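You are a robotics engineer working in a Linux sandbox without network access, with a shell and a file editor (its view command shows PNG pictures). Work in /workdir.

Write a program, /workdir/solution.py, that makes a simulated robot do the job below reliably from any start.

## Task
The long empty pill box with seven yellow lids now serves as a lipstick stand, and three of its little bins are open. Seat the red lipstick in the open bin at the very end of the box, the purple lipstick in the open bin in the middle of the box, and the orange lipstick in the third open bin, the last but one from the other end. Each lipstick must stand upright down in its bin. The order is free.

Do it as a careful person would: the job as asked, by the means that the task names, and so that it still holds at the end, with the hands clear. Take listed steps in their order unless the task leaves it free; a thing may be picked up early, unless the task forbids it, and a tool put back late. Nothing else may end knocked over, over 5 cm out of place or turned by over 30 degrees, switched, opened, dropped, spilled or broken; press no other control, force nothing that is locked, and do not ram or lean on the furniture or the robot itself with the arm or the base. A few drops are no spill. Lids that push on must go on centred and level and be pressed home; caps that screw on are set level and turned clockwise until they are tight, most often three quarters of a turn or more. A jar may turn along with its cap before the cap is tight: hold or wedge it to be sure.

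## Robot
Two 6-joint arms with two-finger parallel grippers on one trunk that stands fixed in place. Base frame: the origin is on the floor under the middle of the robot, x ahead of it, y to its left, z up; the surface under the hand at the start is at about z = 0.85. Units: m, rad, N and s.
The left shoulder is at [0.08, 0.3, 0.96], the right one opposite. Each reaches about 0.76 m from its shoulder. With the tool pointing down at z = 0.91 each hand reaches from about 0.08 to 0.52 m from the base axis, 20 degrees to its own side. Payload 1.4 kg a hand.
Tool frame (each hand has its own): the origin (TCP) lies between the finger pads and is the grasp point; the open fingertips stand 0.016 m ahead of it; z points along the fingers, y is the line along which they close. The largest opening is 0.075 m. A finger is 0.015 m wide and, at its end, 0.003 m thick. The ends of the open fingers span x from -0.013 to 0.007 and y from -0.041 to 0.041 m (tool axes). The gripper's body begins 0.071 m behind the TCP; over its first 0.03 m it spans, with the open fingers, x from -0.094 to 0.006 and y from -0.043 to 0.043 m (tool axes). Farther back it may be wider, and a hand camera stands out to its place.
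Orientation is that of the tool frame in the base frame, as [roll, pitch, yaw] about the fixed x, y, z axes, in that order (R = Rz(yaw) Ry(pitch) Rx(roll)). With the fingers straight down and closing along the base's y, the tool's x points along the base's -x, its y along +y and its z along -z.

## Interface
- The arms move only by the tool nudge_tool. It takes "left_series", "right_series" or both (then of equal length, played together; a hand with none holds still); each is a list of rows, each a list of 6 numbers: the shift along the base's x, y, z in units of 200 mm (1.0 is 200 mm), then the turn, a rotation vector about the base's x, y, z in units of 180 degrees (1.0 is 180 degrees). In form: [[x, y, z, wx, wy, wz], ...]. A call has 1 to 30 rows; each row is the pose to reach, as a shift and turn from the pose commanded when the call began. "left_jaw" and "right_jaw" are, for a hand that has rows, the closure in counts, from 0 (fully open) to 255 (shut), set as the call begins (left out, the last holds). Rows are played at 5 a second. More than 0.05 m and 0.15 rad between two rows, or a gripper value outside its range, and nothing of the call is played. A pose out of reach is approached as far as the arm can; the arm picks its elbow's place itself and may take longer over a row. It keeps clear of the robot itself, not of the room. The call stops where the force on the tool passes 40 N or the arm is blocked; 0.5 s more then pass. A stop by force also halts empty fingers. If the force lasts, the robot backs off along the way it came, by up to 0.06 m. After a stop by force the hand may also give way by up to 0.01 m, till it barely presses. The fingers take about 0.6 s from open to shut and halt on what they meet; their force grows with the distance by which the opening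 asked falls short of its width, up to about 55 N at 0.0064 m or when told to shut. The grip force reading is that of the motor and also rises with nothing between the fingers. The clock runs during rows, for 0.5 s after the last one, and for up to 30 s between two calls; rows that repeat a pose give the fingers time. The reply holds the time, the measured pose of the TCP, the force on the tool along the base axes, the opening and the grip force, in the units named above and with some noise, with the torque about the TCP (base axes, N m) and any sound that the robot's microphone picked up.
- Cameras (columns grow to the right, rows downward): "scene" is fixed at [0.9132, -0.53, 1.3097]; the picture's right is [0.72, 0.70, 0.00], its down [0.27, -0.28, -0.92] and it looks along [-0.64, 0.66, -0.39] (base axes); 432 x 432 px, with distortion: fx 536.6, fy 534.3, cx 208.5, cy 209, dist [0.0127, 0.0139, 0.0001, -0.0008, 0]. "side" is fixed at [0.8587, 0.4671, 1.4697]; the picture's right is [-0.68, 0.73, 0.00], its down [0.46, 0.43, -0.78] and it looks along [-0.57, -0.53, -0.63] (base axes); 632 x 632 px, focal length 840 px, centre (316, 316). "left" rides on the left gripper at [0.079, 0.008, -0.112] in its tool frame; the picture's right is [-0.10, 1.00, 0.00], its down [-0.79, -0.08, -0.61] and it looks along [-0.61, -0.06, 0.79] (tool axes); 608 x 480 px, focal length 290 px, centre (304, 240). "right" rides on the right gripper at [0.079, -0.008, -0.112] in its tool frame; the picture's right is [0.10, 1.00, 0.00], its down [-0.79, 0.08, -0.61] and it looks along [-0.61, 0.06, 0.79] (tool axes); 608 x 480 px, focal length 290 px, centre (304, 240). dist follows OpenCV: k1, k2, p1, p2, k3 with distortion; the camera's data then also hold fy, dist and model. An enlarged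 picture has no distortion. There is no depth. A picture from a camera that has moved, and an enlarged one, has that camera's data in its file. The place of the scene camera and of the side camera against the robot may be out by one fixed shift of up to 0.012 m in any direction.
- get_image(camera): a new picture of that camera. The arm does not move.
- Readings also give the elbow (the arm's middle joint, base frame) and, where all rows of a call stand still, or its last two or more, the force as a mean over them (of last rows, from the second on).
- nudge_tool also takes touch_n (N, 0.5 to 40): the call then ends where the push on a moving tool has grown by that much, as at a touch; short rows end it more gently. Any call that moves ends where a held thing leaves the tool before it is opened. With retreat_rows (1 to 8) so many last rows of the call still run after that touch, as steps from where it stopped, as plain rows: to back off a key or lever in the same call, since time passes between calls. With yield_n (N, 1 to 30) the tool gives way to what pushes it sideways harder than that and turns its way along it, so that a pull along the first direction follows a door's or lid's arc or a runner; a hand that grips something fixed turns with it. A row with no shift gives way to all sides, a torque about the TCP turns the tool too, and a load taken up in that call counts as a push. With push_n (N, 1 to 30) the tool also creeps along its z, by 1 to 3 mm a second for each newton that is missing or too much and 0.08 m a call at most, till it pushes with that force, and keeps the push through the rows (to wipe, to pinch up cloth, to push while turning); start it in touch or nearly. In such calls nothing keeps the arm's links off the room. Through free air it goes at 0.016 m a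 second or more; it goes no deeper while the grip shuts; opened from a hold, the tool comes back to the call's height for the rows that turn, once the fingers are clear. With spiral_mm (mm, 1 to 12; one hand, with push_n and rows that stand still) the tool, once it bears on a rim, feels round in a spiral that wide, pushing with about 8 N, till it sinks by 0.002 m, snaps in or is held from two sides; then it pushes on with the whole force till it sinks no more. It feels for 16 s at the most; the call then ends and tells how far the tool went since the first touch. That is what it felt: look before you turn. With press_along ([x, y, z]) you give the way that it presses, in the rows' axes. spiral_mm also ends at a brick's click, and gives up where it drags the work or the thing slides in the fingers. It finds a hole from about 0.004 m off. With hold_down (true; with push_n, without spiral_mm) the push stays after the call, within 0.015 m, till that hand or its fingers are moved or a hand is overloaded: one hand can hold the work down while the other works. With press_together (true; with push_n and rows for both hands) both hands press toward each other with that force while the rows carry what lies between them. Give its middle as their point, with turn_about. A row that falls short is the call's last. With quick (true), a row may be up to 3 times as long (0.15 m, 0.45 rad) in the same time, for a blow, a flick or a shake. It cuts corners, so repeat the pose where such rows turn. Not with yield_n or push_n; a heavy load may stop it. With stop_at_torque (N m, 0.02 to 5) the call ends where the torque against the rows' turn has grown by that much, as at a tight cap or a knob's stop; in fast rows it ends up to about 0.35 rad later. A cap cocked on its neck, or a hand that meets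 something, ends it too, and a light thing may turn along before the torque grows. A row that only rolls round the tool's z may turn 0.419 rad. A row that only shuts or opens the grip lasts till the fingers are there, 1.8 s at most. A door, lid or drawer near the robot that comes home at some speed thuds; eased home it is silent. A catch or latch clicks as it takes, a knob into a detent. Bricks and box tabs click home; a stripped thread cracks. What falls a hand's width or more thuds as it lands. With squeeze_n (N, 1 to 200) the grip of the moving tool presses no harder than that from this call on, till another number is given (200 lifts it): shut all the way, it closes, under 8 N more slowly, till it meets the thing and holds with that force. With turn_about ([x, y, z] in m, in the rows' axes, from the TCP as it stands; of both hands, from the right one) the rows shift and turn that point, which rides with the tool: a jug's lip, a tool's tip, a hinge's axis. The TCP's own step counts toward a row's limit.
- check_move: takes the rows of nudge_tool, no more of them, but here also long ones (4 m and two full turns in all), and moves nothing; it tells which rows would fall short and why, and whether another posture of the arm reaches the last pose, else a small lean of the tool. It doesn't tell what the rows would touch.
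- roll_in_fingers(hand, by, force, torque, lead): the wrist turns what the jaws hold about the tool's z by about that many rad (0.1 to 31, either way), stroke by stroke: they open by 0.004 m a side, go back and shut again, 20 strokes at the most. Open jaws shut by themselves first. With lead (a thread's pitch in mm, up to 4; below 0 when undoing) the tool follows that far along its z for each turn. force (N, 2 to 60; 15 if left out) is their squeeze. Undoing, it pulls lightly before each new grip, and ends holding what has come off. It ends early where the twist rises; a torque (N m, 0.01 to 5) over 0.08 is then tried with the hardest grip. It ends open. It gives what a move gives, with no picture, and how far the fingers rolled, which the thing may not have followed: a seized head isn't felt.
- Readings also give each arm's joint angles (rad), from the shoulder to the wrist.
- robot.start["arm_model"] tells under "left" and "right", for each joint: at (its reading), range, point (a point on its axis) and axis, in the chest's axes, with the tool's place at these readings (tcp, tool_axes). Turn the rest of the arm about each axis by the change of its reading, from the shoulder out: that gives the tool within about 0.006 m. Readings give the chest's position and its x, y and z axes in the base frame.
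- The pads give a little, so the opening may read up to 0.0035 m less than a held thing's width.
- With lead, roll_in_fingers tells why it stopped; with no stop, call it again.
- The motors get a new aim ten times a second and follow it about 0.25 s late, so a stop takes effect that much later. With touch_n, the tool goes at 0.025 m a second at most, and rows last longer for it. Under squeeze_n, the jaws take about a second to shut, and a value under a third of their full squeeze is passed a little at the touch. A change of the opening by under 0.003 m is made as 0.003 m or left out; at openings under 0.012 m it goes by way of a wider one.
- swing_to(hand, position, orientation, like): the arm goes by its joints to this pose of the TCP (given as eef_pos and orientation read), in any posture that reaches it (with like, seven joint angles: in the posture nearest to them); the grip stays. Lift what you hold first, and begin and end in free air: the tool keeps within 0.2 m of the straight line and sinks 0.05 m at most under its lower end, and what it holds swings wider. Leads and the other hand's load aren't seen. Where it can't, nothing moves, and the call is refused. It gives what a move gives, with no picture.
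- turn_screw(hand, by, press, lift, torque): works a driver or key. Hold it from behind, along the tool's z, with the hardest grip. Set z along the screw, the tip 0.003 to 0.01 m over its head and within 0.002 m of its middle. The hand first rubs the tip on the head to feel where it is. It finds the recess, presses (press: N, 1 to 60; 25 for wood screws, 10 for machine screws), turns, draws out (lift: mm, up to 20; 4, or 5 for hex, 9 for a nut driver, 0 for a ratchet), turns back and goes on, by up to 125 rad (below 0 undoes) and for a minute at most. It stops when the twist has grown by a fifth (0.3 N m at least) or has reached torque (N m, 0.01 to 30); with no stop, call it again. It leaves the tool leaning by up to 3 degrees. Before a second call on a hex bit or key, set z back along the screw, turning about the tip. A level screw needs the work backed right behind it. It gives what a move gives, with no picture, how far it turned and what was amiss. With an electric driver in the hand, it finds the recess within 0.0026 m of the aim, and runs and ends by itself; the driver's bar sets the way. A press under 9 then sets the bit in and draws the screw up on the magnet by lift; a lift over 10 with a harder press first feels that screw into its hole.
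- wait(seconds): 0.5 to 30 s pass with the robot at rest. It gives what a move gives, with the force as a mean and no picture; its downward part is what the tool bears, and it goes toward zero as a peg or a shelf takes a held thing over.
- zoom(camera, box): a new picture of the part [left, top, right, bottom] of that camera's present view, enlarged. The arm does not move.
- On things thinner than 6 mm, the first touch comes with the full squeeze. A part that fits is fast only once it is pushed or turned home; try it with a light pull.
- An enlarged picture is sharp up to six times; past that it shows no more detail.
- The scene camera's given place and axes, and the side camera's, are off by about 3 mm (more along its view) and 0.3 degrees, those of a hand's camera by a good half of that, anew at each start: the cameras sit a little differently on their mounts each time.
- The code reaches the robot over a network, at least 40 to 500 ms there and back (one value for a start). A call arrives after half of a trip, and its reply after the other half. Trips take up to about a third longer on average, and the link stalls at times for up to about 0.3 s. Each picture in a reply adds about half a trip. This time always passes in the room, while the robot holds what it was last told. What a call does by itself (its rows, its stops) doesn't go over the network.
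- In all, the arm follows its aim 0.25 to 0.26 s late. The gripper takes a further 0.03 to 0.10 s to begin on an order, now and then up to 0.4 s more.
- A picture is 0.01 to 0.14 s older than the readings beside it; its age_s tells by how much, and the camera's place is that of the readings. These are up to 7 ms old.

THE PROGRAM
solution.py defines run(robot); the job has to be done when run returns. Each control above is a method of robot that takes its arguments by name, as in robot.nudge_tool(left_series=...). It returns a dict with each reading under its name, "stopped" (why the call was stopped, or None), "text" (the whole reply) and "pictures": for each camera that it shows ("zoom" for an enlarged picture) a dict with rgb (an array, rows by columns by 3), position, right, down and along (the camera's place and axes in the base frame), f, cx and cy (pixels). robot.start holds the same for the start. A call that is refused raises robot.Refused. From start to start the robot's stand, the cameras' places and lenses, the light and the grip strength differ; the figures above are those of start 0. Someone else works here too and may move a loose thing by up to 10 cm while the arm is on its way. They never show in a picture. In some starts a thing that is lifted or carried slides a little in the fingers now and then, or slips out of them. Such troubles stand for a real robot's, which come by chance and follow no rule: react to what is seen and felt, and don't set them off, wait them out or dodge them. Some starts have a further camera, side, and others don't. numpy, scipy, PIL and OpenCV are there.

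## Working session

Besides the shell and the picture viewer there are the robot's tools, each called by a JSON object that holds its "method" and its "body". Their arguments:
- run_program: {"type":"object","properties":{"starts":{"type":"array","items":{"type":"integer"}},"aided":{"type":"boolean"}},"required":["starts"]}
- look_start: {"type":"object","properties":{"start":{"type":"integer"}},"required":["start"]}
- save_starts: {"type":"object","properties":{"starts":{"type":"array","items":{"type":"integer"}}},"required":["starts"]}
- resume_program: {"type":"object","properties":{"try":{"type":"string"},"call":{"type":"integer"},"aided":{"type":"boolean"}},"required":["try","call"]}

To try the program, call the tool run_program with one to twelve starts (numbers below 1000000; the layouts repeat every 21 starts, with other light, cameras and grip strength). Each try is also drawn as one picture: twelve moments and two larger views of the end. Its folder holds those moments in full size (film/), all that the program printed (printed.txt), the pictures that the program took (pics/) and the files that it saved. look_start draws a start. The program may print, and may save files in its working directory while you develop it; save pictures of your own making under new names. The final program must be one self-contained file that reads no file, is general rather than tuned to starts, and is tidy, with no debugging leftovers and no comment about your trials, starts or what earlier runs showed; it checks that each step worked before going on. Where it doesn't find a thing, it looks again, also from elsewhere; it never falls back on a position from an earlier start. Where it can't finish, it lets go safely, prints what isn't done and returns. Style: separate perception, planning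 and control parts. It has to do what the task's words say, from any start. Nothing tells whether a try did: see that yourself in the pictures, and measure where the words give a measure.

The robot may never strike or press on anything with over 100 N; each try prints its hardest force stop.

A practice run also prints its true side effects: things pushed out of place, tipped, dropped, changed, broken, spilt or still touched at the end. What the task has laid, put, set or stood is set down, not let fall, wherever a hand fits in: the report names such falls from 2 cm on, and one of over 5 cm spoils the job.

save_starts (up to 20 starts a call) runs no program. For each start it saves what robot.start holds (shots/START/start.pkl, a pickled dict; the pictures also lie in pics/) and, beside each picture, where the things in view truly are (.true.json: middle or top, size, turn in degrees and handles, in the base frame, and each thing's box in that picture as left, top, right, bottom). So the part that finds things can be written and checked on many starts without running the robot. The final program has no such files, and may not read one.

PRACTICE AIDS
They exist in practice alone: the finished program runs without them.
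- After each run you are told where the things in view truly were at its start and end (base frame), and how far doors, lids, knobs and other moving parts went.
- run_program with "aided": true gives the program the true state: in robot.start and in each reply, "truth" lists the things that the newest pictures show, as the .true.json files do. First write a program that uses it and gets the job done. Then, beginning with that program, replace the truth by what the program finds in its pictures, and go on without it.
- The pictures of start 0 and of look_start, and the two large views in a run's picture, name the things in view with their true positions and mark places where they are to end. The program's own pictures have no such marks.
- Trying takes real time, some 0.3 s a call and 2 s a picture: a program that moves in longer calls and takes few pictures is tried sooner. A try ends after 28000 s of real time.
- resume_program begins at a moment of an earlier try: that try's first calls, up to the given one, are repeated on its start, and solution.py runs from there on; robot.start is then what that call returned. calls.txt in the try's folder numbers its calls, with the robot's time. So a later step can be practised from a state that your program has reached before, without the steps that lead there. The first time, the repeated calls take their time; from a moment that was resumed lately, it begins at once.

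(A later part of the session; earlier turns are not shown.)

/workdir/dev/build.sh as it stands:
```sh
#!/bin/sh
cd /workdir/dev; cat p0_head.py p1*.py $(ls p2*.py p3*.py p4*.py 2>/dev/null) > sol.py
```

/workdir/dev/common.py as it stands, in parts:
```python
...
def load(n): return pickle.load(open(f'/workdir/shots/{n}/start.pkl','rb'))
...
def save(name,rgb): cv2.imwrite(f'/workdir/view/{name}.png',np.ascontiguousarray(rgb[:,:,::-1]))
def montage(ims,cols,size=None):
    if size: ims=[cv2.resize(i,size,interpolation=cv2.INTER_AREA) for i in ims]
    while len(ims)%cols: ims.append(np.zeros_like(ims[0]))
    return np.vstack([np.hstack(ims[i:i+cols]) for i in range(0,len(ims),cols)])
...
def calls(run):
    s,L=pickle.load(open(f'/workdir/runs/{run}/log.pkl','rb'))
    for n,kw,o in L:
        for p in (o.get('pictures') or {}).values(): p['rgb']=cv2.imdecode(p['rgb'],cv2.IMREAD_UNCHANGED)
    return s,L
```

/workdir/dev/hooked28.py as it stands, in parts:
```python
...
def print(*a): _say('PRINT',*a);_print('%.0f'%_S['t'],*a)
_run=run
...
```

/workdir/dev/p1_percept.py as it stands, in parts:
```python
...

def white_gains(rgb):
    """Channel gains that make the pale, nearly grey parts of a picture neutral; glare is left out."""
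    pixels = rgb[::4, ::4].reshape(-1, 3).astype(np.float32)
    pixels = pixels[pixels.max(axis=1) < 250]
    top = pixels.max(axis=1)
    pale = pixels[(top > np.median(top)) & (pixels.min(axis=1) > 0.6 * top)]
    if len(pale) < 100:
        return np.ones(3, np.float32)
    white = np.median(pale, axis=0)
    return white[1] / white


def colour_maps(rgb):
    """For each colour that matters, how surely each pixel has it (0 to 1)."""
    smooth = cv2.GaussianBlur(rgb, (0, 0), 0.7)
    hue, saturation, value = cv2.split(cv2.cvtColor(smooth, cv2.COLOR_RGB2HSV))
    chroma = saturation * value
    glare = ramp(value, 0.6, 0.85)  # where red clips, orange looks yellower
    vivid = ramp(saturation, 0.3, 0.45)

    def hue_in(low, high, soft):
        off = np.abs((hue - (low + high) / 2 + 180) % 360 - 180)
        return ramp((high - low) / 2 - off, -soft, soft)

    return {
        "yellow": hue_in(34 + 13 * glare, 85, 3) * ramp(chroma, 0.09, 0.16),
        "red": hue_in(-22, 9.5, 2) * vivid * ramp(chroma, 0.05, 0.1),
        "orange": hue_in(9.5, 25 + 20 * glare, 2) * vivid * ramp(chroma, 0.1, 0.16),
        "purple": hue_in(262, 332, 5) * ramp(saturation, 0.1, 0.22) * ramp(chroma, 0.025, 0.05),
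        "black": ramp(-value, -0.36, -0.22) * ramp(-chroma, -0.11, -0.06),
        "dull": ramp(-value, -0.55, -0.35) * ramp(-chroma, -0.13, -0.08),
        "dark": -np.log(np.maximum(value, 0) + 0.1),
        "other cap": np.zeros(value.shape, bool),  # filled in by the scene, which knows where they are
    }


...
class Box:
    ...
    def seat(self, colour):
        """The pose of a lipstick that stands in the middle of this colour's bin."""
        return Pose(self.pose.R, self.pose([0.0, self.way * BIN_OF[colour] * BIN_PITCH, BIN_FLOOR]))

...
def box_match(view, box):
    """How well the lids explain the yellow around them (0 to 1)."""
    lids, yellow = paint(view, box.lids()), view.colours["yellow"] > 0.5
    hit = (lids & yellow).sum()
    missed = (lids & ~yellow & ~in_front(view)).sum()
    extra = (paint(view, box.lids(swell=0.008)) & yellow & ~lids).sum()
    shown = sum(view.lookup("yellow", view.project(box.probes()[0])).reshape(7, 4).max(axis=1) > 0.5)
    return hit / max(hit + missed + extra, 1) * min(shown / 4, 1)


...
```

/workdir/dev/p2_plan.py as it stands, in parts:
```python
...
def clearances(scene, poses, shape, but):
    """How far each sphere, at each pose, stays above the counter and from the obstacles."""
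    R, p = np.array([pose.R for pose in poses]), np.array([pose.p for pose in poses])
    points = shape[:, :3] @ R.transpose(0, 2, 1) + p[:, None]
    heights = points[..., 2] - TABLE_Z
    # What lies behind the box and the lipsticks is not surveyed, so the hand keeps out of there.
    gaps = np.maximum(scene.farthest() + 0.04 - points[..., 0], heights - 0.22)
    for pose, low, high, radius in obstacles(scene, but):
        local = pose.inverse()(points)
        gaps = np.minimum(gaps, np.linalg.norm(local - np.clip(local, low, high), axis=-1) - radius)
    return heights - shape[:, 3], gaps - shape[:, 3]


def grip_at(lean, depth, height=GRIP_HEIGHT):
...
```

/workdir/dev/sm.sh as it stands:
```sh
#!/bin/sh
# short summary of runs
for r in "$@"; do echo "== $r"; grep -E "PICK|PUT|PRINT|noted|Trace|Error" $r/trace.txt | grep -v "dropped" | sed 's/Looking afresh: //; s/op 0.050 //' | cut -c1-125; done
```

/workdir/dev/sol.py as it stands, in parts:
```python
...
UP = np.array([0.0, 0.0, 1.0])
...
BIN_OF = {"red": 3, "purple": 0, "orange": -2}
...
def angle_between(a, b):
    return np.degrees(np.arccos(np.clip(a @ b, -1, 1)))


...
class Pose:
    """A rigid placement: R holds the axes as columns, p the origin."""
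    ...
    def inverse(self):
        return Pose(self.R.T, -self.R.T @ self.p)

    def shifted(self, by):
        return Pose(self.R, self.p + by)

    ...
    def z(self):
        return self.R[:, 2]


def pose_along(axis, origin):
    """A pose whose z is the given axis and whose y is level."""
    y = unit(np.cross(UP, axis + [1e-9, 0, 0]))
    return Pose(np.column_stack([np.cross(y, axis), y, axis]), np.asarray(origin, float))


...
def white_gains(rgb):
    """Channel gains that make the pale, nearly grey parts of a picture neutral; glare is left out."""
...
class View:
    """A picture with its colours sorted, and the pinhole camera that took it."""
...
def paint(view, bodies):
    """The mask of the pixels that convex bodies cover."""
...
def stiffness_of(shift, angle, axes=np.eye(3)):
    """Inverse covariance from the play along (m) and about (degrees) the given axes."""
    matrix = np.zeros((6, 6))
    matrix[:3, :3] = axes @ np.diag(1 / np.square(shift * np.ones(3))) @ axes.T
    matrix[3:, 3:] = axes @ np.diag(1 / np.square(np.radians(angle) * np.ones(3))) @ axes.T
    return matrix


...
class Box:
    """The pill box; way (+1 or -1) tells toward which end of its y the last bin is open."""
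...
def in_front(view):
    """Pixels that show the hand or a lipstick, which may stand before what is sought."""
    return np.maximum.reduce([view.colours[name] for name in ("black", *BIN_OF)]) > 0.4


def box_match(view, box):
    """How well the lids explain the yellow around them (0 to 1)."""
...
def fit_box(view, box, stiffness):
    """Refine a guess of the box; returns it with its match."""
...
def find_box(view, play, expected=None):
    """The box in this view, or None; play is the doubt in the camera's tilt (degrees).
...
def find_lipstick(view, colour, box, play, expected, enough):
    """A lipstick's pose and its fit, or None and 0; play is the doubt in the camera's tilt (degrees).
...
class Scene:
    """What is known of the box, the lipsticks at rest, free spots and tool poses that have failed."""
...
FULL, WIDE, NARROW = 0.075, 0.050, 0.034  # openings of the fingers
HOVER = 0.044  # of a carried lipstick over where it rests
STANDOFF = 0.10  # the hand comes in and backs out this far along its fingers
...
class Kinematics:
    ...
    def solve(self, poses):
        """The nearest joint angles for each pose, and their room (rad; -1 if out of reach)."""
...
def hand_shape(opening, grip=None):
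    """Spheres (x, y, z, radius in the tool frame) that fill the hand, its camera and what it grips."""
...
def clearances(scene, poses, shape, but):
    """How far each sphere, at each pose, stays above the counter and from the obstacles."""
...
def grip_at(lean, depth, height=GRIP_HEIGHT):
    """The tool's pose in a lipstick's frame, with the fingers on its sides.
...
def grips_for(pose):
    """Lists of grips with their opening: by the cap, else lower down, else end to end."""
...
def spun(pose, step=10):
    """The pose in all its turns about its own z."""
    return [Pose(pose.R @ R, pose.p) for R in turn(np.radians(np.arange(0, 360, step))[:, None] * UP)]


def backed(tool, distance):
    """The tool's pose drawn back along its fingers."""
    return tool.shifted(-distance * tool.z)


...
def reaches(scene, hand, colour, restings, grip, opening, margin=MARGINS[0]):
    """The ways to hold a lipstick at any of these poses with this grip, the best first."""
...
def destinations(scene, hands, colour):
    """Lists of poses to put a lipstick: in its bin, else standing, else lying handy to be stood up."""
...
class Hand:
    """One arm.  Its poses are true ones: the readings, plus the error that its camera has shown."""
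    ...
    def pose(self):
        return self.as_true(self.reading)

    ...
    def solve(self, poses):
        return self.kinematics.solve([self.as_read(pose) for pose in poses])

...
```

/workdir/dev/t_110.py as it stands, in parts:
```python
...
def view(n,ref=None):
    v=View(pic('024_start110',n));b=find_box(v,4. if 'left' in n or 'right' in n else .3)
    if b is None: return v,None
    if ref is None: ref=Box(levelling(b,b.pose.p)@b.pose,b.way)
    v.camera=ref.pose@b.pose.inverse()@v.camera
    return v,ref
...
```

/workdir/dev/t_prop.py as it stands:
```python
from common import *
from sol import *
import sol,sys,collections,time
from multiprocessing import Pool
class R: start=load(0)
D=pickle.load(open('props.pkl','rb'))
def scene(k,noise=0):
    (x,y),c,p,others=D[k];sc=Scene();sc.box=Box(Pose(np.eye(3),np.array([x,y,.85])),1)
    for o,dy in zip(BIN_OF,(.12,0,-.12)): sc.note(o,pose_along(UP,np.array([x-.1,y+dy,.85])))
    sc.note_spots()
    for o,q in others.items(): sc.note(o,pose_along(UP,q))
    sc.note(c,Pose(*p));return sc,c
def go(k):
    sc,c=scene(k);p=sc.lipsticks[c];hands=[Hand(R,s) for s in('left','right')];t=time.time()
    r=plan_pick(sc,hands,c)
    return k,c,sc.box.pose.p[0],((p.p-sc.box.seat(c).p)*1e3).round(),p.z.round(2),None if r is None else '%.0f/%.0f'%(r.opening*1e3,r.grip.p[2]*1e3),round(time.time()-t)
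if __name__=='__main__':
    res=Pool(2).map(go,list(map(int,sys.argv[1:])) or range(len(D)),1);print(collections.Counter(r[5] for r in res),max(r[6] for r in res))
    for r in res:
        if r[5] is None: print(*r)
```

```bash
cd /workdir/dev; cat > t_wb3.py <<'E'
from common import *
import sol,sol_v17,glob,os
from sol import *
from multiprocessing import Pool
def g3(rgb,q):
    px=rgb[::4,::4].reshape(-1,3).astype(np.float32);px=px[px.max(1)<250];top=px.max(1)
    pale=px[(top>np.quantile(top,q))&(px.min(1)>.6*top)];w=np.median(pale,0);return w[1]/w
def go(a):
    run,i,p=a;rgb=p['rgb'];gs=[sol_v17.white_gains(rgb),white_gains(rgb),g3(rgb,.75)]
    b=None
    for g in gs[::-1]:
        b=b or find_box(View(p,g),4.)
    if b is None: return run,i,None
    r=[]
    for g in gs:
        v=View(p,g);bb,m=fit_box(v,b,stiffness_of(.05,[4,4,20]));r.append(m)
    l=[]
    for c in BIN_OF:
        l.append([find_lipstick(View(p,g),c,b,4.,None,.85)[1] for g in gs])
    return run,i,(np.array(r),np.array(l))
if __name__=='__main__':
    jobs=[]
    for run in '028_start86 017_start55 013_start58 019_start67 018_start64 018_start63'.split():
        s,L=calls(run);js=[]
        for i,(nm,kw,o) in enumerate(L[:250],1):
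            if nm=='get_image':
                for c,p in o['pictures'].items():
                    if (p['rgb'].max(2)>=250).mean()>.3: js.append((run,i,p))
        js.sort(key=lambda j:-(j[2]['rgb'].max(2)>=250).mean());jobs+=js[:12]
    print(len(jobs));R=[];Ls=[]
    for run,i,r in Pool(2).imap(go,jobs):
        print(run,i,None if r is None else (r[0].round(2),*r[1].round(2)))
        if r is not None: R.append(r[0]);Ls+=[x for x in r[1] if x.max()>.7]
    print(np.mean(R,0),np.mean(Ls,0))
E
time OMP_NUM_THREADS=1 python t_wb3.py | sed 's/array//g'
```

```text
47
028_start86 140 (([0.51, 0.68, 0.77]), ([0., 0., 0.]), ([0., 0., 0.]), ([0.99, 0.98, 0.98]))
028_start86 199 (([0.39, 0.75, 0.76]), ([0., 0., 0.]), ([0., 0., 0.]), ([0.  , 0.89, 0.88]))
028_start86 231 (([0.45, 0.79, 0.8 ]), ([0., 0., 0.]), ([0., 0., 0.]), ([0.  , 0.88, 0.89]))
028_start86 132 (([0.78, 0.71, 0.78]), ([0.58, 0.67, 0.69]), ([0.65, 0.67, 0.67]), ([0.99, 0.99, 0.99]))
028_start86 82 (([0.54, 0.88, 0.87]), ([0., 0., 0.]), ([0., 0., 0.]), ([0., 0., 0.]))
028_start86 129 (([0.89, 0.84, 0.85]), ([0.94, 0.94, 0.94]), ([0.6 , 0.6 , 0.59]), ([0.99, 1.  , 1.  ]))
028_start86 137 (([0.8 , 0.75, 0.8 ]), ([0., 0., 0.]), ([0.99, 0.97, 0.97]), ([0.98, 0.98, 0.98]))
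028_start86 50 (([0.82, 0.8 , 0.8 ]), ([0.86, 0.86, 0.87]), ([0.91, 0.77, 0.91]), ([0.91, 0.91, 0.96]))
028_start86 113 (([0.72, 0.71, 0.72]), ([0.63, 0.63, 0.63]), ([0., 0., 0.]), ([0., 0., 0.]))
028_start86 105 None
028_start86 17 (([0.73, 0.68, 0.71]), ([0.99, 0.99, 1.  ]), ([0.98, 0.96, 0.97]), ([0., 0., 0.]))
028_start86 9 (([0.87, 0.86, 0.87]), ([0.99, 0.99, 0.99]), ([0.99, 0.99, 0.99]), ([0.92, 0.91, 0.91]))
017_start55 146 None
017_start55 215 None
017_start55 42 (([0.94, 0.95, 0.94]), ([0.67, 0.68, 0.68]), ([0., 0., 0.]), ([0.96, 0.97, 0.96]))
017_start55 196 (([0.93, 0.94, 0.94]), ([0.97, 0.97, 0.98]), ([0.85, 0.85, 0.86]), ([0.83, 0.87, 0.82]))
017_start55 135 None
017_start55 125 (([0.9, 0.9, 0.9]), ([0.71, 0.67, 0.58]), ([0.99, 1.  , 0.99]), ([0.97, 0.97, 0.97]))
017_start55 37 (([0.94, 0.94, 0.94]), ([0.87, 0.87, 0.85]), ([0., 0., 0.]), ([0.99, 0.98, 0.98]))
017_start55 61 (([0.92, 0.89, 0.92]), ([0.95, 0.97, 0.97]), ([0., 0., 0.]), ([0.96, 0.99, 0.97]))
017_start55 129 (([0.89, 0.9 , 0.89]), ([0.65, 0.64, 0.63]), ([0.99, 0.99, 0.99]), ([0.96, 0.96, 0.96]))
017_start55 139 None
017_start55 200 None
017_start55 158 (([0.93, 0.86, 0.93]), ([0.99, 0.92, 0.92]), ([0.86, 0.87, 0.85]), ([0., 0., 0.]))
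013_start58 80 (([0.68, 0.85, 0.85]), ([0.93, 0.94, 0.93]), ([0.94, 0.93, 0.93]), ([0.85, 0.85, 0.95]))
013_start58 9 (([0.87, 0.87, 0.87]), ([0.99, 0.99, 0.98]), ([0.95, 0.94, 0.94]), ([0.95, 0.95, 0.95]))
013_start58 15 None
013_start58 18 (([0.89, 0.88, 0.89]), ([0.93, 0.93, 0.94]), ([0.9, 0.9, 0.9]), ([0.56, 0.57, 0.  ]))
013_start58 25 (([0.9, 0.9, 0.9]), ([0.87, 0.86, 0.87]), ([0., 0., 0.]), ([0., 0., 0.]))
013_start58 5 (([0.87, 0.87, 0.87]), ([0.97, 0.97, 0.98]), ([0.89, 0.89, 0.88]), ([0.91, 0.91, 0.91]))
013_start58 11 (([0.85, 0.85, 0.85]), ([0.98, 0.98, 0.98]), ([0.98, 0.98, 0.98]), ([0.99, 0.99, 0.99]))
013_start58 20 (([0.93, 0.93, 0.93]), ([0.89, 0.91, 0.91]), ([0., 0., 0.]), ([0., 0., 0.]))
013_start58 4 (([0.93, 0.93, 0.93]), ([0.9 , 0.91, 0.91]), ([0.95, 0.91, 0.89]), ([0.99, 0.99, 0.98]))
013_start58 13 None
019_start67 59 (([0.89, 0.9 , 0.9 ]), ([0.87, 0.87, 0.87]), ([0.98, 0.98, 0.98]), ([0.91, 0.9 , 0.91]))
019_start67 103 (([0.96, 0.96, 0.95]), ([0., 0., 0.]), ([0.93, 0.95, 0.94]), ([0., 0., 0.]))
019_start67 196 (([0.9, 0.9, 0.9]), ([0.78, 0.77, 0.78]), ([0.96, 0.96, 0.96]), ([0.96, 0.97, 0.96]))
019_start67 48 (([0.92, 0.92, 0.92]), ([0., 0., 0.]), ([0.98, 0.99, 0.98]), ([1., 1., 1.]))
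019_start67 112 None
019_start67 174 (([0.69, 0.71, 0.69]), ([0., 0., 0.]), ([0.99, 0.99, 0.99]), ([0., 0., 0.]))
019_start67 128 (([0.94, 0.95, 0.94]), ([0., 0., 0.]), ([0., 0., 0.]), ([0., 0., 0.]))
018_start64 49 (([0.93, 0.93, 0.92]), ([0., 0., 0.]), ([0.84, 0.78, 0.78]), ([0., 0., 0.]))
018_start64 26 (([0.91, 0.9 , 0.92]), ([1.  , 0.99, 0.99]), ([0., 0., 0.]), ([0., 0., 0.]))
018_start64 52 (([0.95, 0.95, 0.95]), ([0., 0., 0.]), ([0.9 , 0.87, 0.81]), ([0., 0., 0.]))
018_start64 56 (([0.94, 0.94, 0.94]), ([0., 0., 0.]), ([0.83, 0.79, 0.83]), ([0., 0., 0.]))
018_start63 11 (([0.86, 0.86, 0.86]), ([0.97, 0.98, 0.97]), ([0.94, 0.75, 0.94]), ([0.98, 0.98, 0.98]))
018_start63 3 (([0.86, 0.86, 0.87]), ([0.98, 0.98, 0.98]), ([0.88, 0.86, 0.88]), ([0.98, 0.98, 0.98]))
[0.8329 0.8599 0.8691] [0.9096 0.9274 0.9311]
real	1m15.022s
user	2m18.385s
sys	0m0.557s
```

```bash
cd /workdir/dev; python - <<'E'
s=open('p1_percept.py').read()
old=s[s.index('def white_gains'):s.index('def colour_maps')]
new='''def white_gains(rgb):
    """Channel gains that make the pale, nearly grey parts of a picture neutral; glare is left out."""
    pixels = rgb[::4, ::4].reshape(-1, 3).astype(np.float32)
    top = pixels.max(axis=1)
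    unclipped = top < 250
    bright = min(np.median(top), np.quantile(top[unclipped], 0.75))
    pale = unclipped & (top > bright) & (pixels.min(axis=1) > 0.6 * top)
    if pale.sum() < 200:
        return np.ones(3, np.float32)
    white = np.median(pixels[pale], axis=0)
    return white[1] / white


'''
open('p1_percept.py','w').write(s.replace(old,new))
E
./build.sh; cat > t_y.py <<'E'
from common import *
from sol import *
import sys
ims=[]
s,L=calls('028_start86')
for i in (17,113,140):
    p=list(L[i-1][2]['pictures'].values())[0];v=View(p)
    ims+=[(np.clip(v.rgb,0,1)*255).astype(np.uint8),np.dstack([(v.colours[k]*255).astype(np.uint8) for k in('orange','yellow','red')])]
save('v',montage(ims,2))
E
python t_y.py
```

```text
(no output)
```

View /workdir/view/v.png

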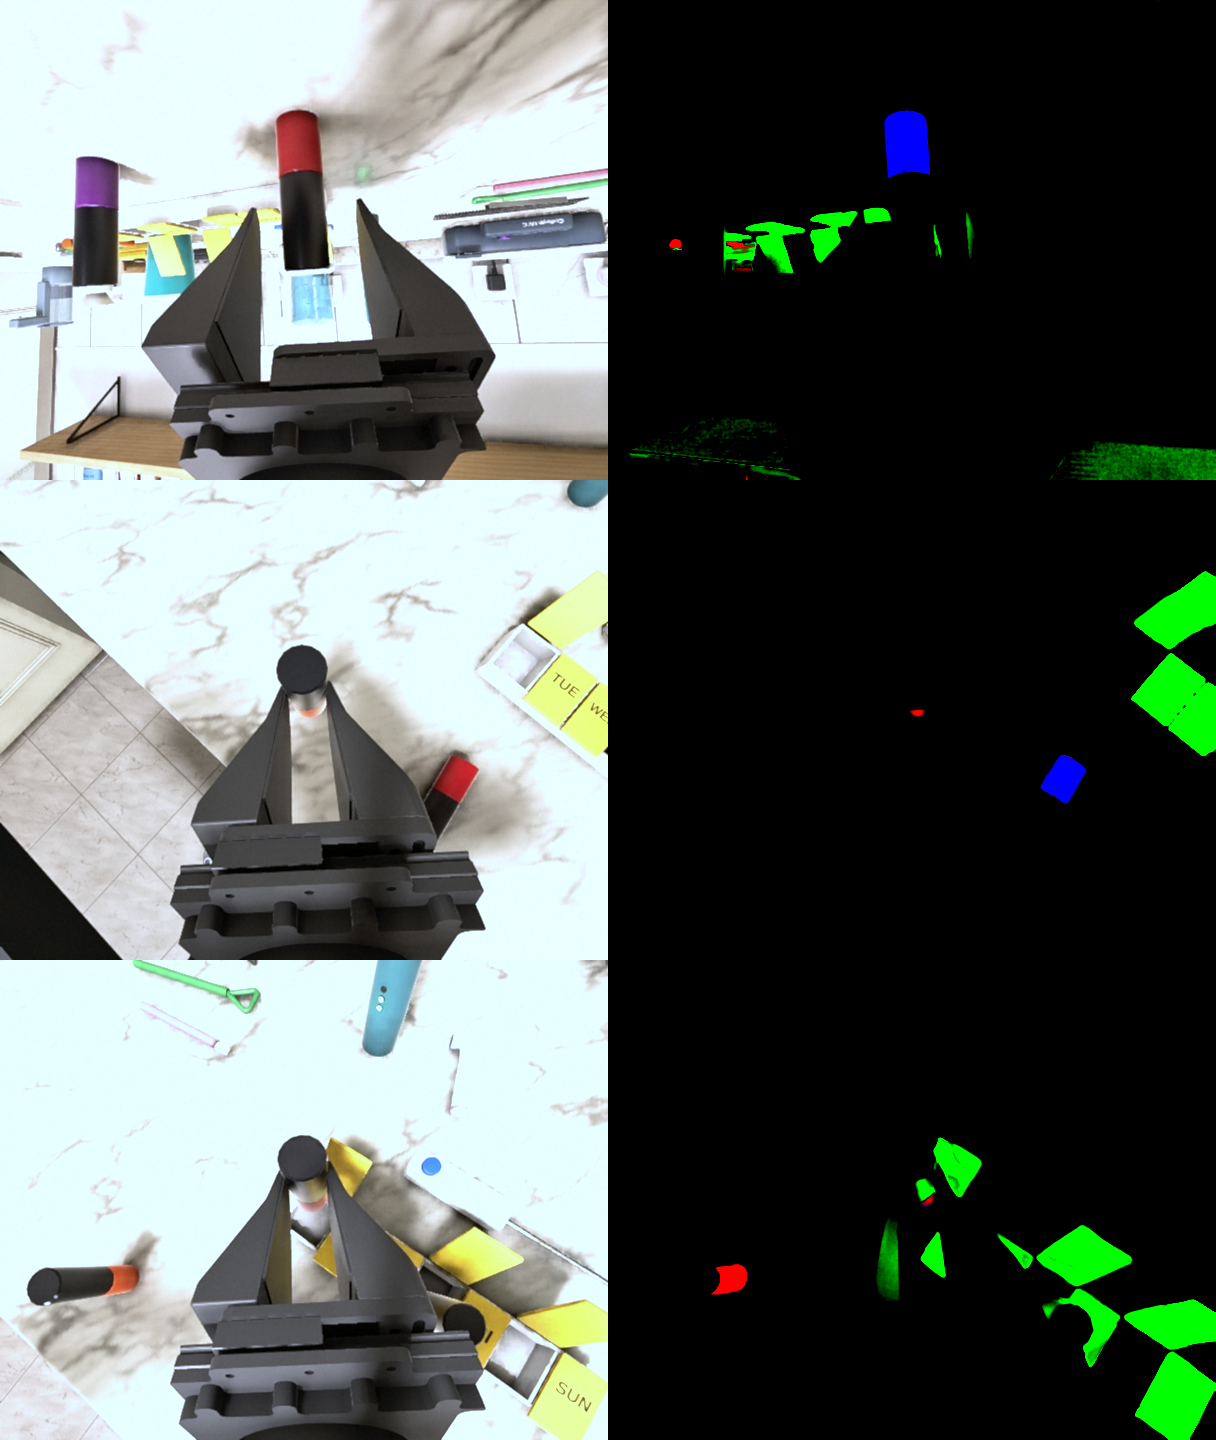

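```bash
cd /workdir/dev; cat > t_y2.py <<'E'
from common import *
from sol import *
ims=[]
s,L=calls('028_start86')
for i in (140,199):
    p=list(L[i-1][2]['pictures'].values())[0];v=View(p);b=find_box(v,4.)
    lids,yellow=paint(v,b.lids()),v.colours['yellow']>.5
    missed=lids&~yellow&~in_front(v);extra=paint(v,b.lids(swell=.008))&yellow&~lids
    print(box_match(v,b),(lids&yellow).sum(),missed.sum(),extra.sum(),(missed&(v.colours['dull']>.6)).sum())
    im=(np.clip(v.rgb,0,1)*255).astype(np.uint8);im[missed]=(255,0,255);im[extra]=(0,0,255);ims.append(im)
save('v',montage(ims,2))
E
python t_y2.py; ./sm.sh ../runs/028_start82 | head -90
```

```text
0.7659082385298163 12253 3179 566 1874
0.7570482497634815 12003 3031 821 2193
== ../runs/028_start82
  11.4 #6   noted red [479.7 114.3 850.0] [0.0 -0.0 1.0]
  11.4 #6   noted purple [480.9 -5.5 850.0] [-0.0 0.0 1.0]
  11.4 #6   noted orange [480.7 -126.6 850.0] [-0.0 -0.0 1.0]
  11.4 #6 PICK red left lean 45 th 45 az -10 at [479.7 114.3 850.0] ax [0.0 -0.0 1.0] sc 3.48
  33.6 #16 PUT red left lean 45 th 45 az -2 at [584.4 89.5 853.0] ax [0.0 -0.0 1.0] sc 3.48
  37.5 #17 PRINT DROP red [-9.1 4.3 0.0]
  45.5 #24   noted red [577.0 83.3 858.3] [0.5 0.0 0.9]
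  45.5 #24   noted purple [480.1 -6.8 850.0] [-0.0 -0.0 1.0]
  45.5 #24   noted orange [480.3 -127.3 850.0] [-0.0 0.0 1.0]
  45.5 #24 PICK purple right lean 50 th 50 az 20 at [480.1 -6.8 850.0] ax [-0.0 -0.0 1.0] sc 3.45
  67.2 #34 PUT purple right lean 49 th 49 az 0 at [580.7 1.5 853.0] ax [-0.0 0.0 1.0] sc 3.13
  71.6 #35 PRINT DROP purple [1.2 -8.4 0.0]
  79.7 #42   noted red [577.7 88.8 857.2] [0.4 -0.0 0.9]
  79.7 #42   noted purple [563.0 -19.5 881.0] [-0.2 1.0 0.1]
  79.7 #42   noted orange [480.8 -124.9 850.0] [-0.0 0.0 1.0]
  79.7 #42 PICK orange right lean 45 th 45 az 10 at [480.8 -124.9 850.0] ax [-0.0 0.0 1.0] sc 3.48
 103.0 #52 PUT orange right lean 46 th 46 az 2 at [577.7 -66.8 853.0] ax [-0.0 0.0 1.0] sc 3.46
 107.0 #53 PRINT DROP orange [-4.4 -10.2 0.0]
 121.2 #62   noted red [577.9 85.3 858.9] [0.5 -0.0 0.9]
 121.2 #62   noted purple [567.7 -19.9 879.4] [-0.3 0.9 0.1]
 121.2 #62   noted orange [581.4 -66.0 853.0] [-0.0 0.0 1.0]
 121.2 #62 PICK red right lean 180 th 63 az 9 at [577.9 85.3 858.9] ax [0.5 -0.0 0.9] op 0.075 sc 1.55
 164.5 #72 PRINT the red lipstick has moved.
 173.2 #78   noted red [627.0 84.9 857.2] [0.5 -0.1 0.9]
 173.2 #78   noted purple [594.5 -9.8 878.8] [-0.1 1.0 0.1]
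 173.2 #78 PICK purple left lean 55 th 46 az -36 at [594.5 -9.8 878.8] ax [-0.1 1.0 0.1] sc 1.76
 200.5 #89 PUT purple left lean 50 th 50 az -24 at [602.6 -0.2 853.0] ax [-0.0 -0.0 1.0] sc 3.49
 223.1 #103 PICK red left lean 180 th 63 az -8 at [622.0 86.6 857.2] ax [0.5 -0.1 0.9] op 0.075 sc 1.42
 256.3 #110 PRINT the red lipstick has moved.
 265.4 #116   noted red [642.2 86.1 858.4] [0.5 -0.2 0.9]
 265.4 #116 PICK red left lean 180 th 61 az -23 at [642.2 86.1 858.4] ax [0.5 -0.2 0.9] op 0.075 sc 1.54
 305.1 #130 PRINT the red lipstick has moved.
 338.8 #145   noted red [718.5 48.0 861.0] [0.3 -0.3 0.9]
 338.8 #145 PICK red left lean 180 th 68 az -10 at [718.5 48.0 861.0] ax [0.3 -0.3 0.9] op 0.075 sc 1.36
 363.4 #154 PRINT the red lipstick has moved.
 383.4 #163   noted red [730.9 37.6 857.7] [0.3 -0.4 0.9]
 383.4 #163 PICK red left lean 180 th 68 az -7 at [730.9 37.6 857.7] ax [0.3 -0.4 0.9] op 0.075 sc 0.81
 399.1 #166 PRINT the red lipstick has moved.
 415.8 #175   noted red [728.9 38.7 857.4] [0.3 -0.4 0.9]
 415.8 #175 PICK red left lean 180 th 61 az -40 at [728.9 38.7 857.4] ax [0.3 -0.4 0.9] op 0.075 sc -0.06
 440.9 #184 PRINT the red lipstick is not where it was.
 455.8 #192   noted red [742.1 25.7 857.8] [0.3 -0.4 0.9]
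 455.8 #192 PICK red None
 455.8 #192 PRINT there is no way to take the red lipstick.
 476.7 #199   noted red [747.8 24.1 856.8] [0.2 -0.4 0.9]
 476.7 #199 PICK red None
 476.7 #199 PRINT there is no way to take the red lipstick.
 496.0 #206   noted red [746.1 24.2 857.5] [0.3 -0.4 0.9]
 496.0 #206 PICK red left lean 180 th 68 az -14 at [746.1 24.2 857.5] ax [0.3 -0.4 0.9] op 0.075 sc -0.12
 517.7 #214 PRINT the red lipstick is not where it was.
 529.0 #217 PRINT Not seated: red.
```

View /workdir/view/v.png

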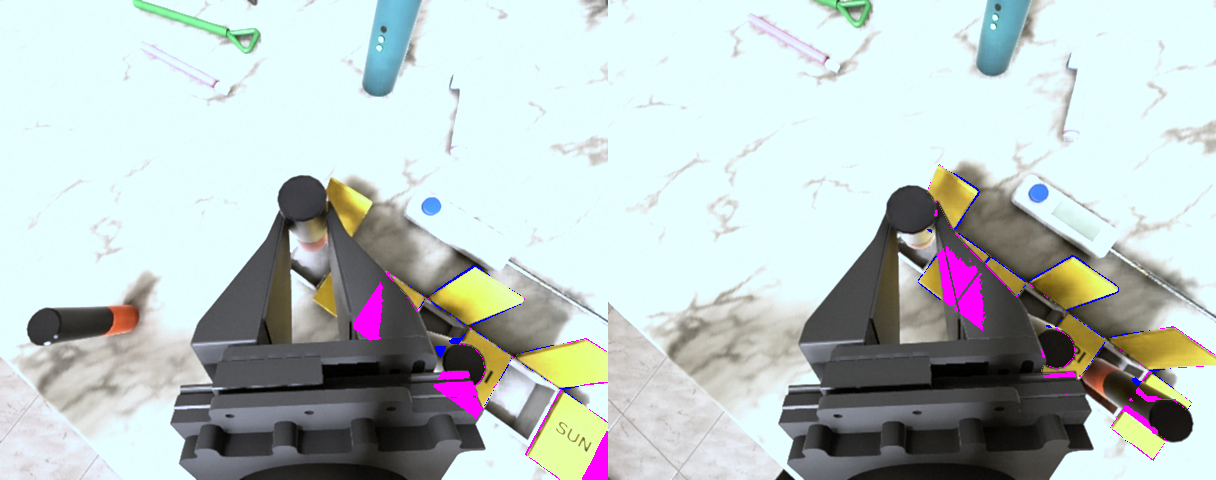

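```bash
cd /workdir/dev; grep -n "box (" ../runs/028_start82/trace.txt | sed -n 20,32p | cut -c1-150; cat > t_82.py <<'E'
from common import *
import t_86b,hooked28 as H,copy
from builtins import print
# capture scene at plan_pick #62
s,L=calls('028_start82');pos=[0];got={}
class Done(BaseException): pass
class Robot:
    start=s
    class Refused(Exception): pass
    def __getattr__(self,n):
        def call(**kw):
            if pos[0]>=len(L) or L[pos[0]][0]!=n or pos[0]>104: raise Done
            pos[0]+=1;return L[pos[0]-1][2]
        return call
orig=H.plan_pick
def pp(scene,hands,colour):
    got[pos[0]]=(dict(box=(scene.box.pose.R,scene.box.pose.p,scene.box.way),lips={k:(v.R,v.p) for k,v in scene.lipsticks.items()},spots=list(scene.spots)),colour)
    return orig(scene,hands,colour)
H.plan_pick=pp;H.print=lambda *a:None
try: H._run(Robot())
except Done: pass
pickle.dump(got,open('g82.pkl','wb'));print(got.keys())
E
python t_82.py; cat t_prop2.py; ls ../runs/028_start82/film | head -20
```

```text
150: 114.6 #58   box ('[580.9 2.8 843.1]', '[0.0 0.0 -0.4]', '0.82')
154: 114.6 #59   box ('[584.3 -9.5 847.7]', '[-0.5 -0.0 -0.8]', '0.85')
159: 114.6 #60   box ('[577.8 -14.5 840.0]', '[-2.0 -0.5 -0.3]', '0.85')
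165: 121.2 #62   box ('[577.7 -3.4 854.0]', '[0.3 0.4 0.3]', '0.91')
192: 173.2 #76   box ('[607.6 -0.1 845.0]', '[-0.0 -0.0 -13.1]', '0.84')
195: 173.2 #77   box ('[607.0 -11.1 847.2]', '[-0.1 0.1 -13.4]', '0.83')
199: 173.2 #78   box ('[608.2 -4.8 849.2]', '[0.6 -0.4 -12.0]', '0.82')
207: 188.4 #82   box ('[602.8 -0.7 849.5]', '[-0.7 0.0 -13.4]', '0.89')
217: 200.5 #89   box ('[603.9 0.4 849.8]', '[0.5 -0.8 -13.1]', '0.87')
223: 209.3 #92   box ('[602.9 1.2 853.8]', '[0.4 0.2 -12.7]', '0.94')
227: 210.8 #94   box ('[602.5 0.7 850.4]', '[-0.1 0.1 -12.8]', '0.93')
236: 217.1 #100   box ('[603.4 1.5 850.0]', '[-0.0 -0.1 -12.7]', '0.92')
241: 223.1 #103   box ('[603.2 1.5 849.7]', '[0.0 0.0 -12.7]', '0.93')
dict_keys([6, 24, 42, 62, 78, 103])
from t_prop import *
def go2(k):
    sc,c=scene(k);hands=[Hand(R,s) for s in('left','right')];t=time.time();r=plan_pick(sc,hands,c)
    if r is None: return k,None,round(time.time()-t)
    T=r.resting@r.grip;z=r.grip.z
    ap=clearances(sc,[T],np.vstack([hand_shape(r.opening)-[0,0,b,0] for b in(0,.025,.05)]),c)[1].min()
    return k,r.hand.side,'%.0f/%.0f'%(r.opening*1e3,r.grip.p[2]*1e3),'lean %.0f th %.0f az %.0f apart %.1f'%(np.degrees(np.arctan2(z[0],-z[2])),angle_between(T.z,-UP),np.degrees(np.arctan2(T.z[1],T.z[0])),ap*1e3),round(time.time()-t)
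if __name__=='__main__':
    for r in Pool(2).map(go2,list(map(int,sys.argv[1:])),1): print(*r)
00_0s.png
01_17s.png
02_45s.png
03_80s.png
04_101s.png
05_121s.png
06_173s.png
07_223s.png
08_285s.png
09_375s.png
10_450s.png
11_529s.png
```

```bash
cd /workdir/dev; cat t_prop.py; cat > t_82b.py <<'E'
from common import *
from sol import *
import time
got=pickle.load(open('g82.pkl','rb'))
class R: start=calls('028_start82')[0]
def mk(d):
    sc=Scene();sc.box=Box(Pose(*d['box'][:2]),d['box'][2]);sc.lipsticks={k:Pose(*v) for k,v in d['lips'].items()};sc.spots=d['spots'];return sc
if __name__=='__main__':
  for key in (62,103):
    d,c=got[key];sc=mk(d);hands=[Hand(R,s) for s in('left','right')]
    pose=pose_along(sc.lipsticks[c].z,sc.lipsticks[c].p);print(key,sc.box.pose.inverse()(pose.p),pose.z)
    for grips,op in grips_for(pose):
        rows=[]
        for g in grips:
            rest=spun(pose);tools=[r@g for r in rest]
            swept=np.vstack([hand_shape(op)-[0,0,b,0] for b in(0,.025,.05)])
            ab,ap=clearances(sc,tools,swept,c);ft=swept[:,3]<.004
            ab,ap=np.where(ft,8*ab,ab).min(1),ap.min(1)
            for h in hands:
                room=h.solve(tools+[backed(t,STANDOFF) for t in tools]+[t.shifted(HOVER*UP) for t in tools])[1].reshape(3,-1).min(0)
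                for i in np.flatnonzero((room>.02)&(ab>.005)): rows.append((ap[i],h.side,round(np.degrees(np.arctan2(g.z[0],-g.z[2]))),round(angle_between(tools[i].z,-UP)),round(np.degrees(np.arctan2(tools[i].z[1],tools[i].z[0])))))
        rows.sort(reverse=True);print(op,grips[0].p.round(3),len(rows),[(round(float(r[0])*1e3,1),)+r[1:] for r in rows[:4]])
E
python t_82b.py; python - <<'E'
import cv2
im=cv2.imread('/workdir/runs/028_start82/film/05_121s.png');print(im.shape);cv2.imwrite('/workdir/view/v.png',im)
E
```

```text
from common import *
from sol import *
import sol,sys,collections,time
from multiprocessing import Pool
class R: start=load(0)
D=pickle.load(open('props.pkl','rb'))
def scene(k,noise=0):
    (x,y),c,p,others=D[k];sc=Scene();sc.box=Box(Pose(np.eye(3),np.array([x,y,.85])),1)
    for o,dy in zip(BIN_OF,(.12,0,-.12)): sc.note(o,pose_along(UP,np.array([x-.1,y+dy,.85])))
    sc.note_spots()
    for o,q in others.items(): sc.note(o,pose_along(UP,q))
    sc.note(c,Pose(*p));return sc,c
def go(k):
    sc,c=scene(k);p=sc.lipsticks[c];hands=[Hand(R,s) for s in('left','right')];t=time.time()
    r=plan_pick(sc,hands,c)
    return k,c,sc.box.pose.p[0],((p.p-sc.box.seat(c).p)*1e3).round(),p.z.round(2),None if r is None else '%.0f/%.0f'%(r.opening*1e3,r.grip.p[2]*1e3),round(time.time()-t)
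if __name__=='__main__':
    res=Pool(2).map(go,list(map(int,sys.argv[1:])) or range(len(D)),1);print(collections.Counter(r[5] for r in res),max(r[6] for r in res))
    for r in res:
        if r[5] is None: print(*r)
62 [-0.0025  0.0911  0.0089] [ 0.4668 -0.0209  0.8841]
0.05 [0.    0.    0.052] 63 [(9.8, 'right', 90, 64, 20), (9.8, 'left', 90, 64, 20), (9.8, 'left', 75, 49, 23), (9.8, 'right', 85, 59, 21)]
0.034 [0.    0.    0.052] 63 [(2.4, 'right', 90, 64, 20), (2.4, 'left', 90, 64, 20), (2.2, 'right', 85, 59, 21), (2.2, 'left', 85, 59, 21)]
0.034 [0.    0.    0.035] 52 [(3.0, 'right', 85, 59, 21), (3.0, 'left', 85, 59, 21), (2.9, 'right', 80, 54, 22), (2.9, 'left', 80, 54, 22)]
0.034 [0.    0.    0.018] 43 [(-2.0, 'left', 80, 52, -3), (-2.0, 'left', 75, 47, -3), (-2.0, 'left', 70, 42, -3), (-2.0, 'left', 65, 37, -3)]
0.075 [0.006 0.016 0.035] 19 [(-3.5, 'right', 180, 69, 41), (-3.5, 'right', 180, 66, 31), (-3.5, 'right', 180, 64, 20), (-3.5, 'right', 180, 64, 20)]
103 [-0.0003  0.0873  0.0072] [ 0.4545 -0.066   0.8883]
0.05 [0.    0.    0.052] 33 [(10.2, 'right', 90, 64, 14), (10.2, 'left', 90, 64, 14), (10.1, 'left', 85, 60, 15), (10.1, 'left', 80, 55, 16)]
0.034 [0.    0.    0.052] 33 [(3.4, 'right', 85, 62, 26), (3.4, 'left', 85, 62, 26), (2.7, 'right', 90, 64, 14), (2.7, 'left', 90, 64, 14)]
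0.034 [0.    0.    0.035] 24 [(2.5, 'left', 80, 55, 16), (2.4, 'left', 75, 50, 17), (-1.1, 'left', 75, 48, 5), (-1.1, 'left', 70, 43, 6)]
0.034 [0.    0.    0.018] 16 [(-2.0, 'left', 65, 38, -8), (-2.5, 'left', 70, 43, -8), (-3.1, 'left', 75, 48, -8), (-3.5, 'left', 75, 52, -46)]
0.075 [0.006 0.016 0.035] 13 [(-3.5, 'right', 180, 67, 25), (-3.5, 'right', 180, 64, 14), (-3.5, 'left', 180, 69, -52), (-3.5, 'left', 180, 67, -41)]
(400, 640, 3)
```

View /workdir/view/v.png

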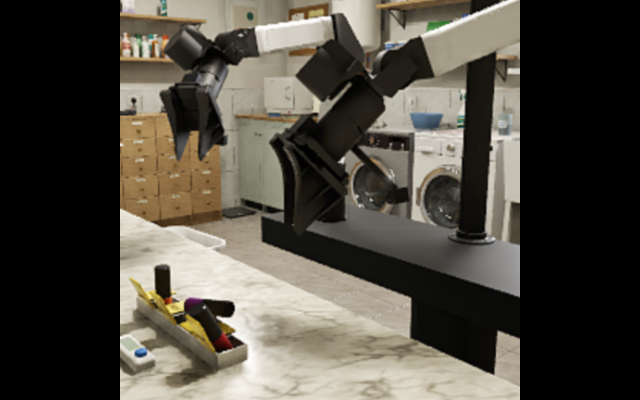

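```bash
cd /workdir/dev; cat > t_82c.py <<'E'
from t_82b import *
for key in (62,103):
    d,c=got[key];sc=mk(d);hands=[Hand(R,s) for s in('left','right')]
    pose=pose_along(sc.lipsticks[c].z,sc.lipsticks[c].p)
    dests=list(destinations(sc,hands,c));print([len(x) for x in dests],len(sc.spots))
    for lean in range(45,100,5):
        g=grip_at(lean,0)
        print(lean,[(len(reaches(sc,h,c,spun(pose),g,WIDE)),[len(reaches(sc,h,c,x,g,WIDE)) for x in dests]) for h in hands])
        t=sc.box.seat(c)@g;sh=np.vstack([hand_shape(WIDE)-[0,0,b,0] for b in(0,.025,.05)])
        ab,ap=clearances(sc,[t],sh,c);print('     above %.1f apart %.1f'%(ab.min()*1e3,ap.min()*1e3),sh[ab.argmin()].round(3))
E
python t_82c.py
```

```text
[36, 336, 1856] 14
45 [(0, [7, 107, 0]), (0, [0, 113, 0])]
     above 42.5 apart 18.2 [0.001 0.027 0.014 0.002]
50 [(0, [8, 116, 0]), (0, [3, 117, 0])]
     above 43.3 apart 18.3 [ 0.085  0.    -0.122  0.025]
55 [(0, [9, 118, 0]), (0, [4, 119, 0])]
     above 30.3 apart 18.5 [ 0.085  0.    -0.122  0.025]
60 [(0, [9, 117, 0]), (0, [5, 123, 0])]
     above 17.4 apart 18.8 [ 0.085  0.    -0.122  0.025]
65 [(2, [0, 0, 0]), (0, [0, 0, 0])]
     above 4.5 apart 16.9 [ 0.085  0.    -0.122  0.025]
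70 [(3, [0, 0, 0]), (0, [0, 0, 0])]
     above -8.1 apart 15.1 [ 0.085  0.    -0.122  0.025]
75 [(4, [0, 0, 0]), (3, [0, 0, 0])]
     above -20.5 apart 13.3 [ 0.085  0.    -0.122  0.025]
80 [(6, [0, 0, 0]), (4, [0, 0, 0])]
     above -32.5 apart 11.6 [ 0.085  0.    -0.122  0.025]
85 [(6, [0, 0, 0]), (4, [0, 0, 0])]
     above -44.0 apart 9.9 [ 0.085  0.    -0.122  0.025]
90 [(4, [0, 0, 0]), (3, [0, 0, 0])]
     above -55.0 apart 7.4 [ 0.085  0.    -0.122  0.025]
95 [(0, [0, 0, 0]), (0, [0, 0, 0])]
     above -69.7 apart 4.7 [ 0.085  0.    -0.172  0.025]
[36, 336, 1856] 14
45 [(0, [7, 107, 0]), (0, [0, 113, 0])]
     above 42.5 apart 18.2 [0.001 0.027 0.014 0.002]
50 [(0, [8, 116, 0]), (0, [0, 117, 0])]
     above 43.3 apart 18.3 [ 0.085  0.    -0.122  0.025]
55 [(0, [9, 118, 0]), (0, [0, 119, 0])]
     above 30.3 apart 18.5 [ 0.085  0.    -0.122  0.025]
60 [(0, [9, 117, 0]), (0, [2, 123, 0])]
     above 17.4 apart 18.8 [ 0.085  0.    -0.122  0.025]
65 [(0, [0, 0, 0]), (0, [0, 0, 0])]
     above 4.5 apart 19.2 [ 0.085  0.    -0.122  0.025]
70 [(1, [0, 0, 0]), (0, [0, 0, 0])]
     above -8.1 apart 19.1 [ 0.085  0.    -0.122  0.025]
75 [(4, [0, 0, 0]), (0, [0, 0, 0])]
     above -20.5 apart 19.2 [ 0.085  0.    -0.122  0.025]
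80 [(5, [0, 0, 0]), (0, [0, 0, 0])]
     above -32.5 apart 19.4 [ 0.085  0.    -0.122  0.025]
85 [(6, [0, 0, 0]), (1, [0, 0, 0])]
     above -44.0 apart 19.6 [ 0.085  0.    -0.122  0.025]
90 [(4, [0, 0, 0]), (1, [0, 0, 0])]
     above -55.0 apart 19.9 [ 0.085  0.    -0.172  0.025]
95 [(0, [0, 0, 0]), (0, [0, 0, 0])]
     above -69.7 apart 20.4 [ 0.085  0.    -0.172  0.025]
```

```bash
cd /workdir/dev; python - <<'E'
s=open('p2_plan.py').read()
old='''        local = pose.inverse()(points)
        gaps = np.minimum(gaps, np.linalg.norm(local - np.clip(local, low, high), axis=-1) - radius)
'''
new='''        local = pose.inverse()(points)
        beyond = np.maximum(low - local, local - high)
        outside, inside = np.linalg.norm(np.maximum(beyond, 0), axis=-1), np.minimum(beyond.max(axis=-1), 0)
        gaps = np.minimum(gaps, outside + inside - radius)
'''
assert old in s;s=s.replace(old,new)
open('p2_plan.py','w').write(s)
s=open('p1_percept.py').read()
old="    missed = (lids & ~yellow & ~in_front(view)).sum()\n"
new="    missed = (lids & ~yellow & ~in_front(view) & (view.colours[\"dull\"] < 0.6)).sum()\n"
assert old in s;s=s.replace(old,new)
open('p1_percept.py','w').write(s)
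E
./build.sh; cat gen_prop.py; time OMP_NUM_THREADS=1 python t_prop.py
```

```text
from common import *
from sol import *
from multiprocessing import Pool
PTS=np.vstack([ring(RADIUS,h,14) for h in np.linspace(0,LENGTH,24)]+[ring(RADIUS/2,h,6) for h in(0,LENGTH)])-[0,0,LENGTH/2]
def parts(box):
    I=box.pose;P=[(I,[-.02,-.112,-.1],[.02,.112,BIN_FLOOR]),(I,[-.02,-.112,0],[-.018,.112,.0205]),(I,[.018,-.112,0],[.02,.112,.0205])]
    for i in range(-3,4):
        y=i*BIN_PITCH
        if i in BIN_OF.values():
            P.append((box.hinge(i,True),[LID_SPAN[0],-LID_WIDTH/2,-.001],[0,LID_WIDTH/2,.002]))
        else:
            P.append((I,[-.02,y-.017,0],[.02,y+.017,.0205]));P.append((I,[-.0257,y-.0146,.0207],[.019,y+.0146,.0232]))
    P.append((I,[-.02,.11,0],[.02,.113,.0205]))
    return [(p.inverse(),np.array(a),np.array(b)) for p,a,b in P]
def hits(pose,P,others):
    x=pose(PTS)
    if x[:,2].min()<TABLE_Z: return True
    for o in others:
        if np.any((np.linalg.norm(x[:,:2]-o[:2],axis=1)<RADIUS)&(x[:,2]<o[2]+LENGTH)): return True
    for inv,a,b in P:
        l=inv(x)
        if np.any(np.all((l>a)&(l<b),axis=1)): return True
    return False
def make(k):
    rng=np.random.default_rng(k);x,y=((.58,0),(.63,0),(.58,.05))[k%3];box=Box(Pose(np.eye(3),np.array([x,y,.85])),1);P=parts(box)
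    n=k//3%3;cs=list(BIN_OF);c=cs[n]
    others={o:(box.seat(o).p+rng.uniform(-1,1,3)*[.003,.002,0] if i<n else np.array([x-.1,y+(.12,0,-.12)[i],.85])) for i,o in enumerate(cs) if o!=c}
    while True:
        t=np.radians(rng.uniform(10,115));a=np.sin(t)*heading(rng.uniform(0,6.28))+np.cos(t)*UP
        p=pose_along(a,box.seat(c).p+[rng.uniform(-.045,.005),rng.normal()*.022,.085])
        if hits(p,P,others.values()): continue
        while not hits(p.shifted(-.002*UP),P,others.values()): p=p.shifted(-.002*UP)
        for it in range(900):
            w=rng.normal(size=3)*rng.choice([.01,.04]);piv=p([0,0,rng.uniform(-.035,.035)])
            R=turn(w);q=(Pose(R,piv-R@piv)@p).shifted(rng.normal(size=3)*.0005)
            if q.p[2]<p.p[2]-.2*np.linalg.norm((q.p-p.p)[:2])-1e-5 and not hits(q,P,others.values()): p=q
        foot=pose_along(p.z,p([0,0,-LENGTH/2]));tilt=angle_between(p.z,UP)
        if tilt<12 or (abs(tilt-90)<6 and p.p[2]<.864): continue
        return (x,y),c,(foot.R,foot.p),others
if __name__=='__main__':
    res=Pool(2).map(make,range(180),1);pickle.dump(res,open('props.pkl','wb'))
    print(np.histogram([angle_between(r[2][0][:,2],UP) for r in res],np.arange(0,181,15))[0])
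Counter({'50/52': 146, '34/52': 15, '34/35': 10, '75/35': 7, '34/18': 5, None: 1}) 26
163 red 0.63 [-52.  11.  17.] [ 0.99 -0.03  0.16] None 26
real	4m50.466s
user	9m13.780s
sys	0m11.205s
```

```bash
cd /workdir/dev; ./build.sh; diff sol_v17.py sol.py; pgrep -af python | head
```

```text
100c100
<     """Channel gains that make the pale, nearly grey parts of a picture neutral."""
---
>     """Channel gains that make the pale, nearly grey parts of a picture neutral; glare is left out."""
103c103,105
<     pale = (top > np.median(top)) & (top < 250) & (pixels.min(axis=1) > 0.6 * top)
---
>     unclipped = top < 250
>     bright = min(np.median(top), np.quantile(top[unclipped], 0.75))
>     pale = unclipped & (top > bright) & (pixels.min(axis=1) > 0.6 * top)
345c347
<     missed = (lids & ~yellow & ~in_front(view)).sum()
---
>     missed = (lids & ~yellow & ~in_front(view) & (view.colours["dull"] < 0.6)).sum()
805c807,809
<         gaps = np.minimum(gaps, np.linalg.norm(local - np.clip(local, low, high), axis=-1) - radius)
---
>         beyond = np.maximum(low - local, local - high)
>         outside, inside = np.linalg.norm(np.maximum(beyond, 0), axis=-1), np.minimum(beyond.max(axis=-1), 0)
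>         gaps = np.minimum(gaps, outside + inside - radius)
```

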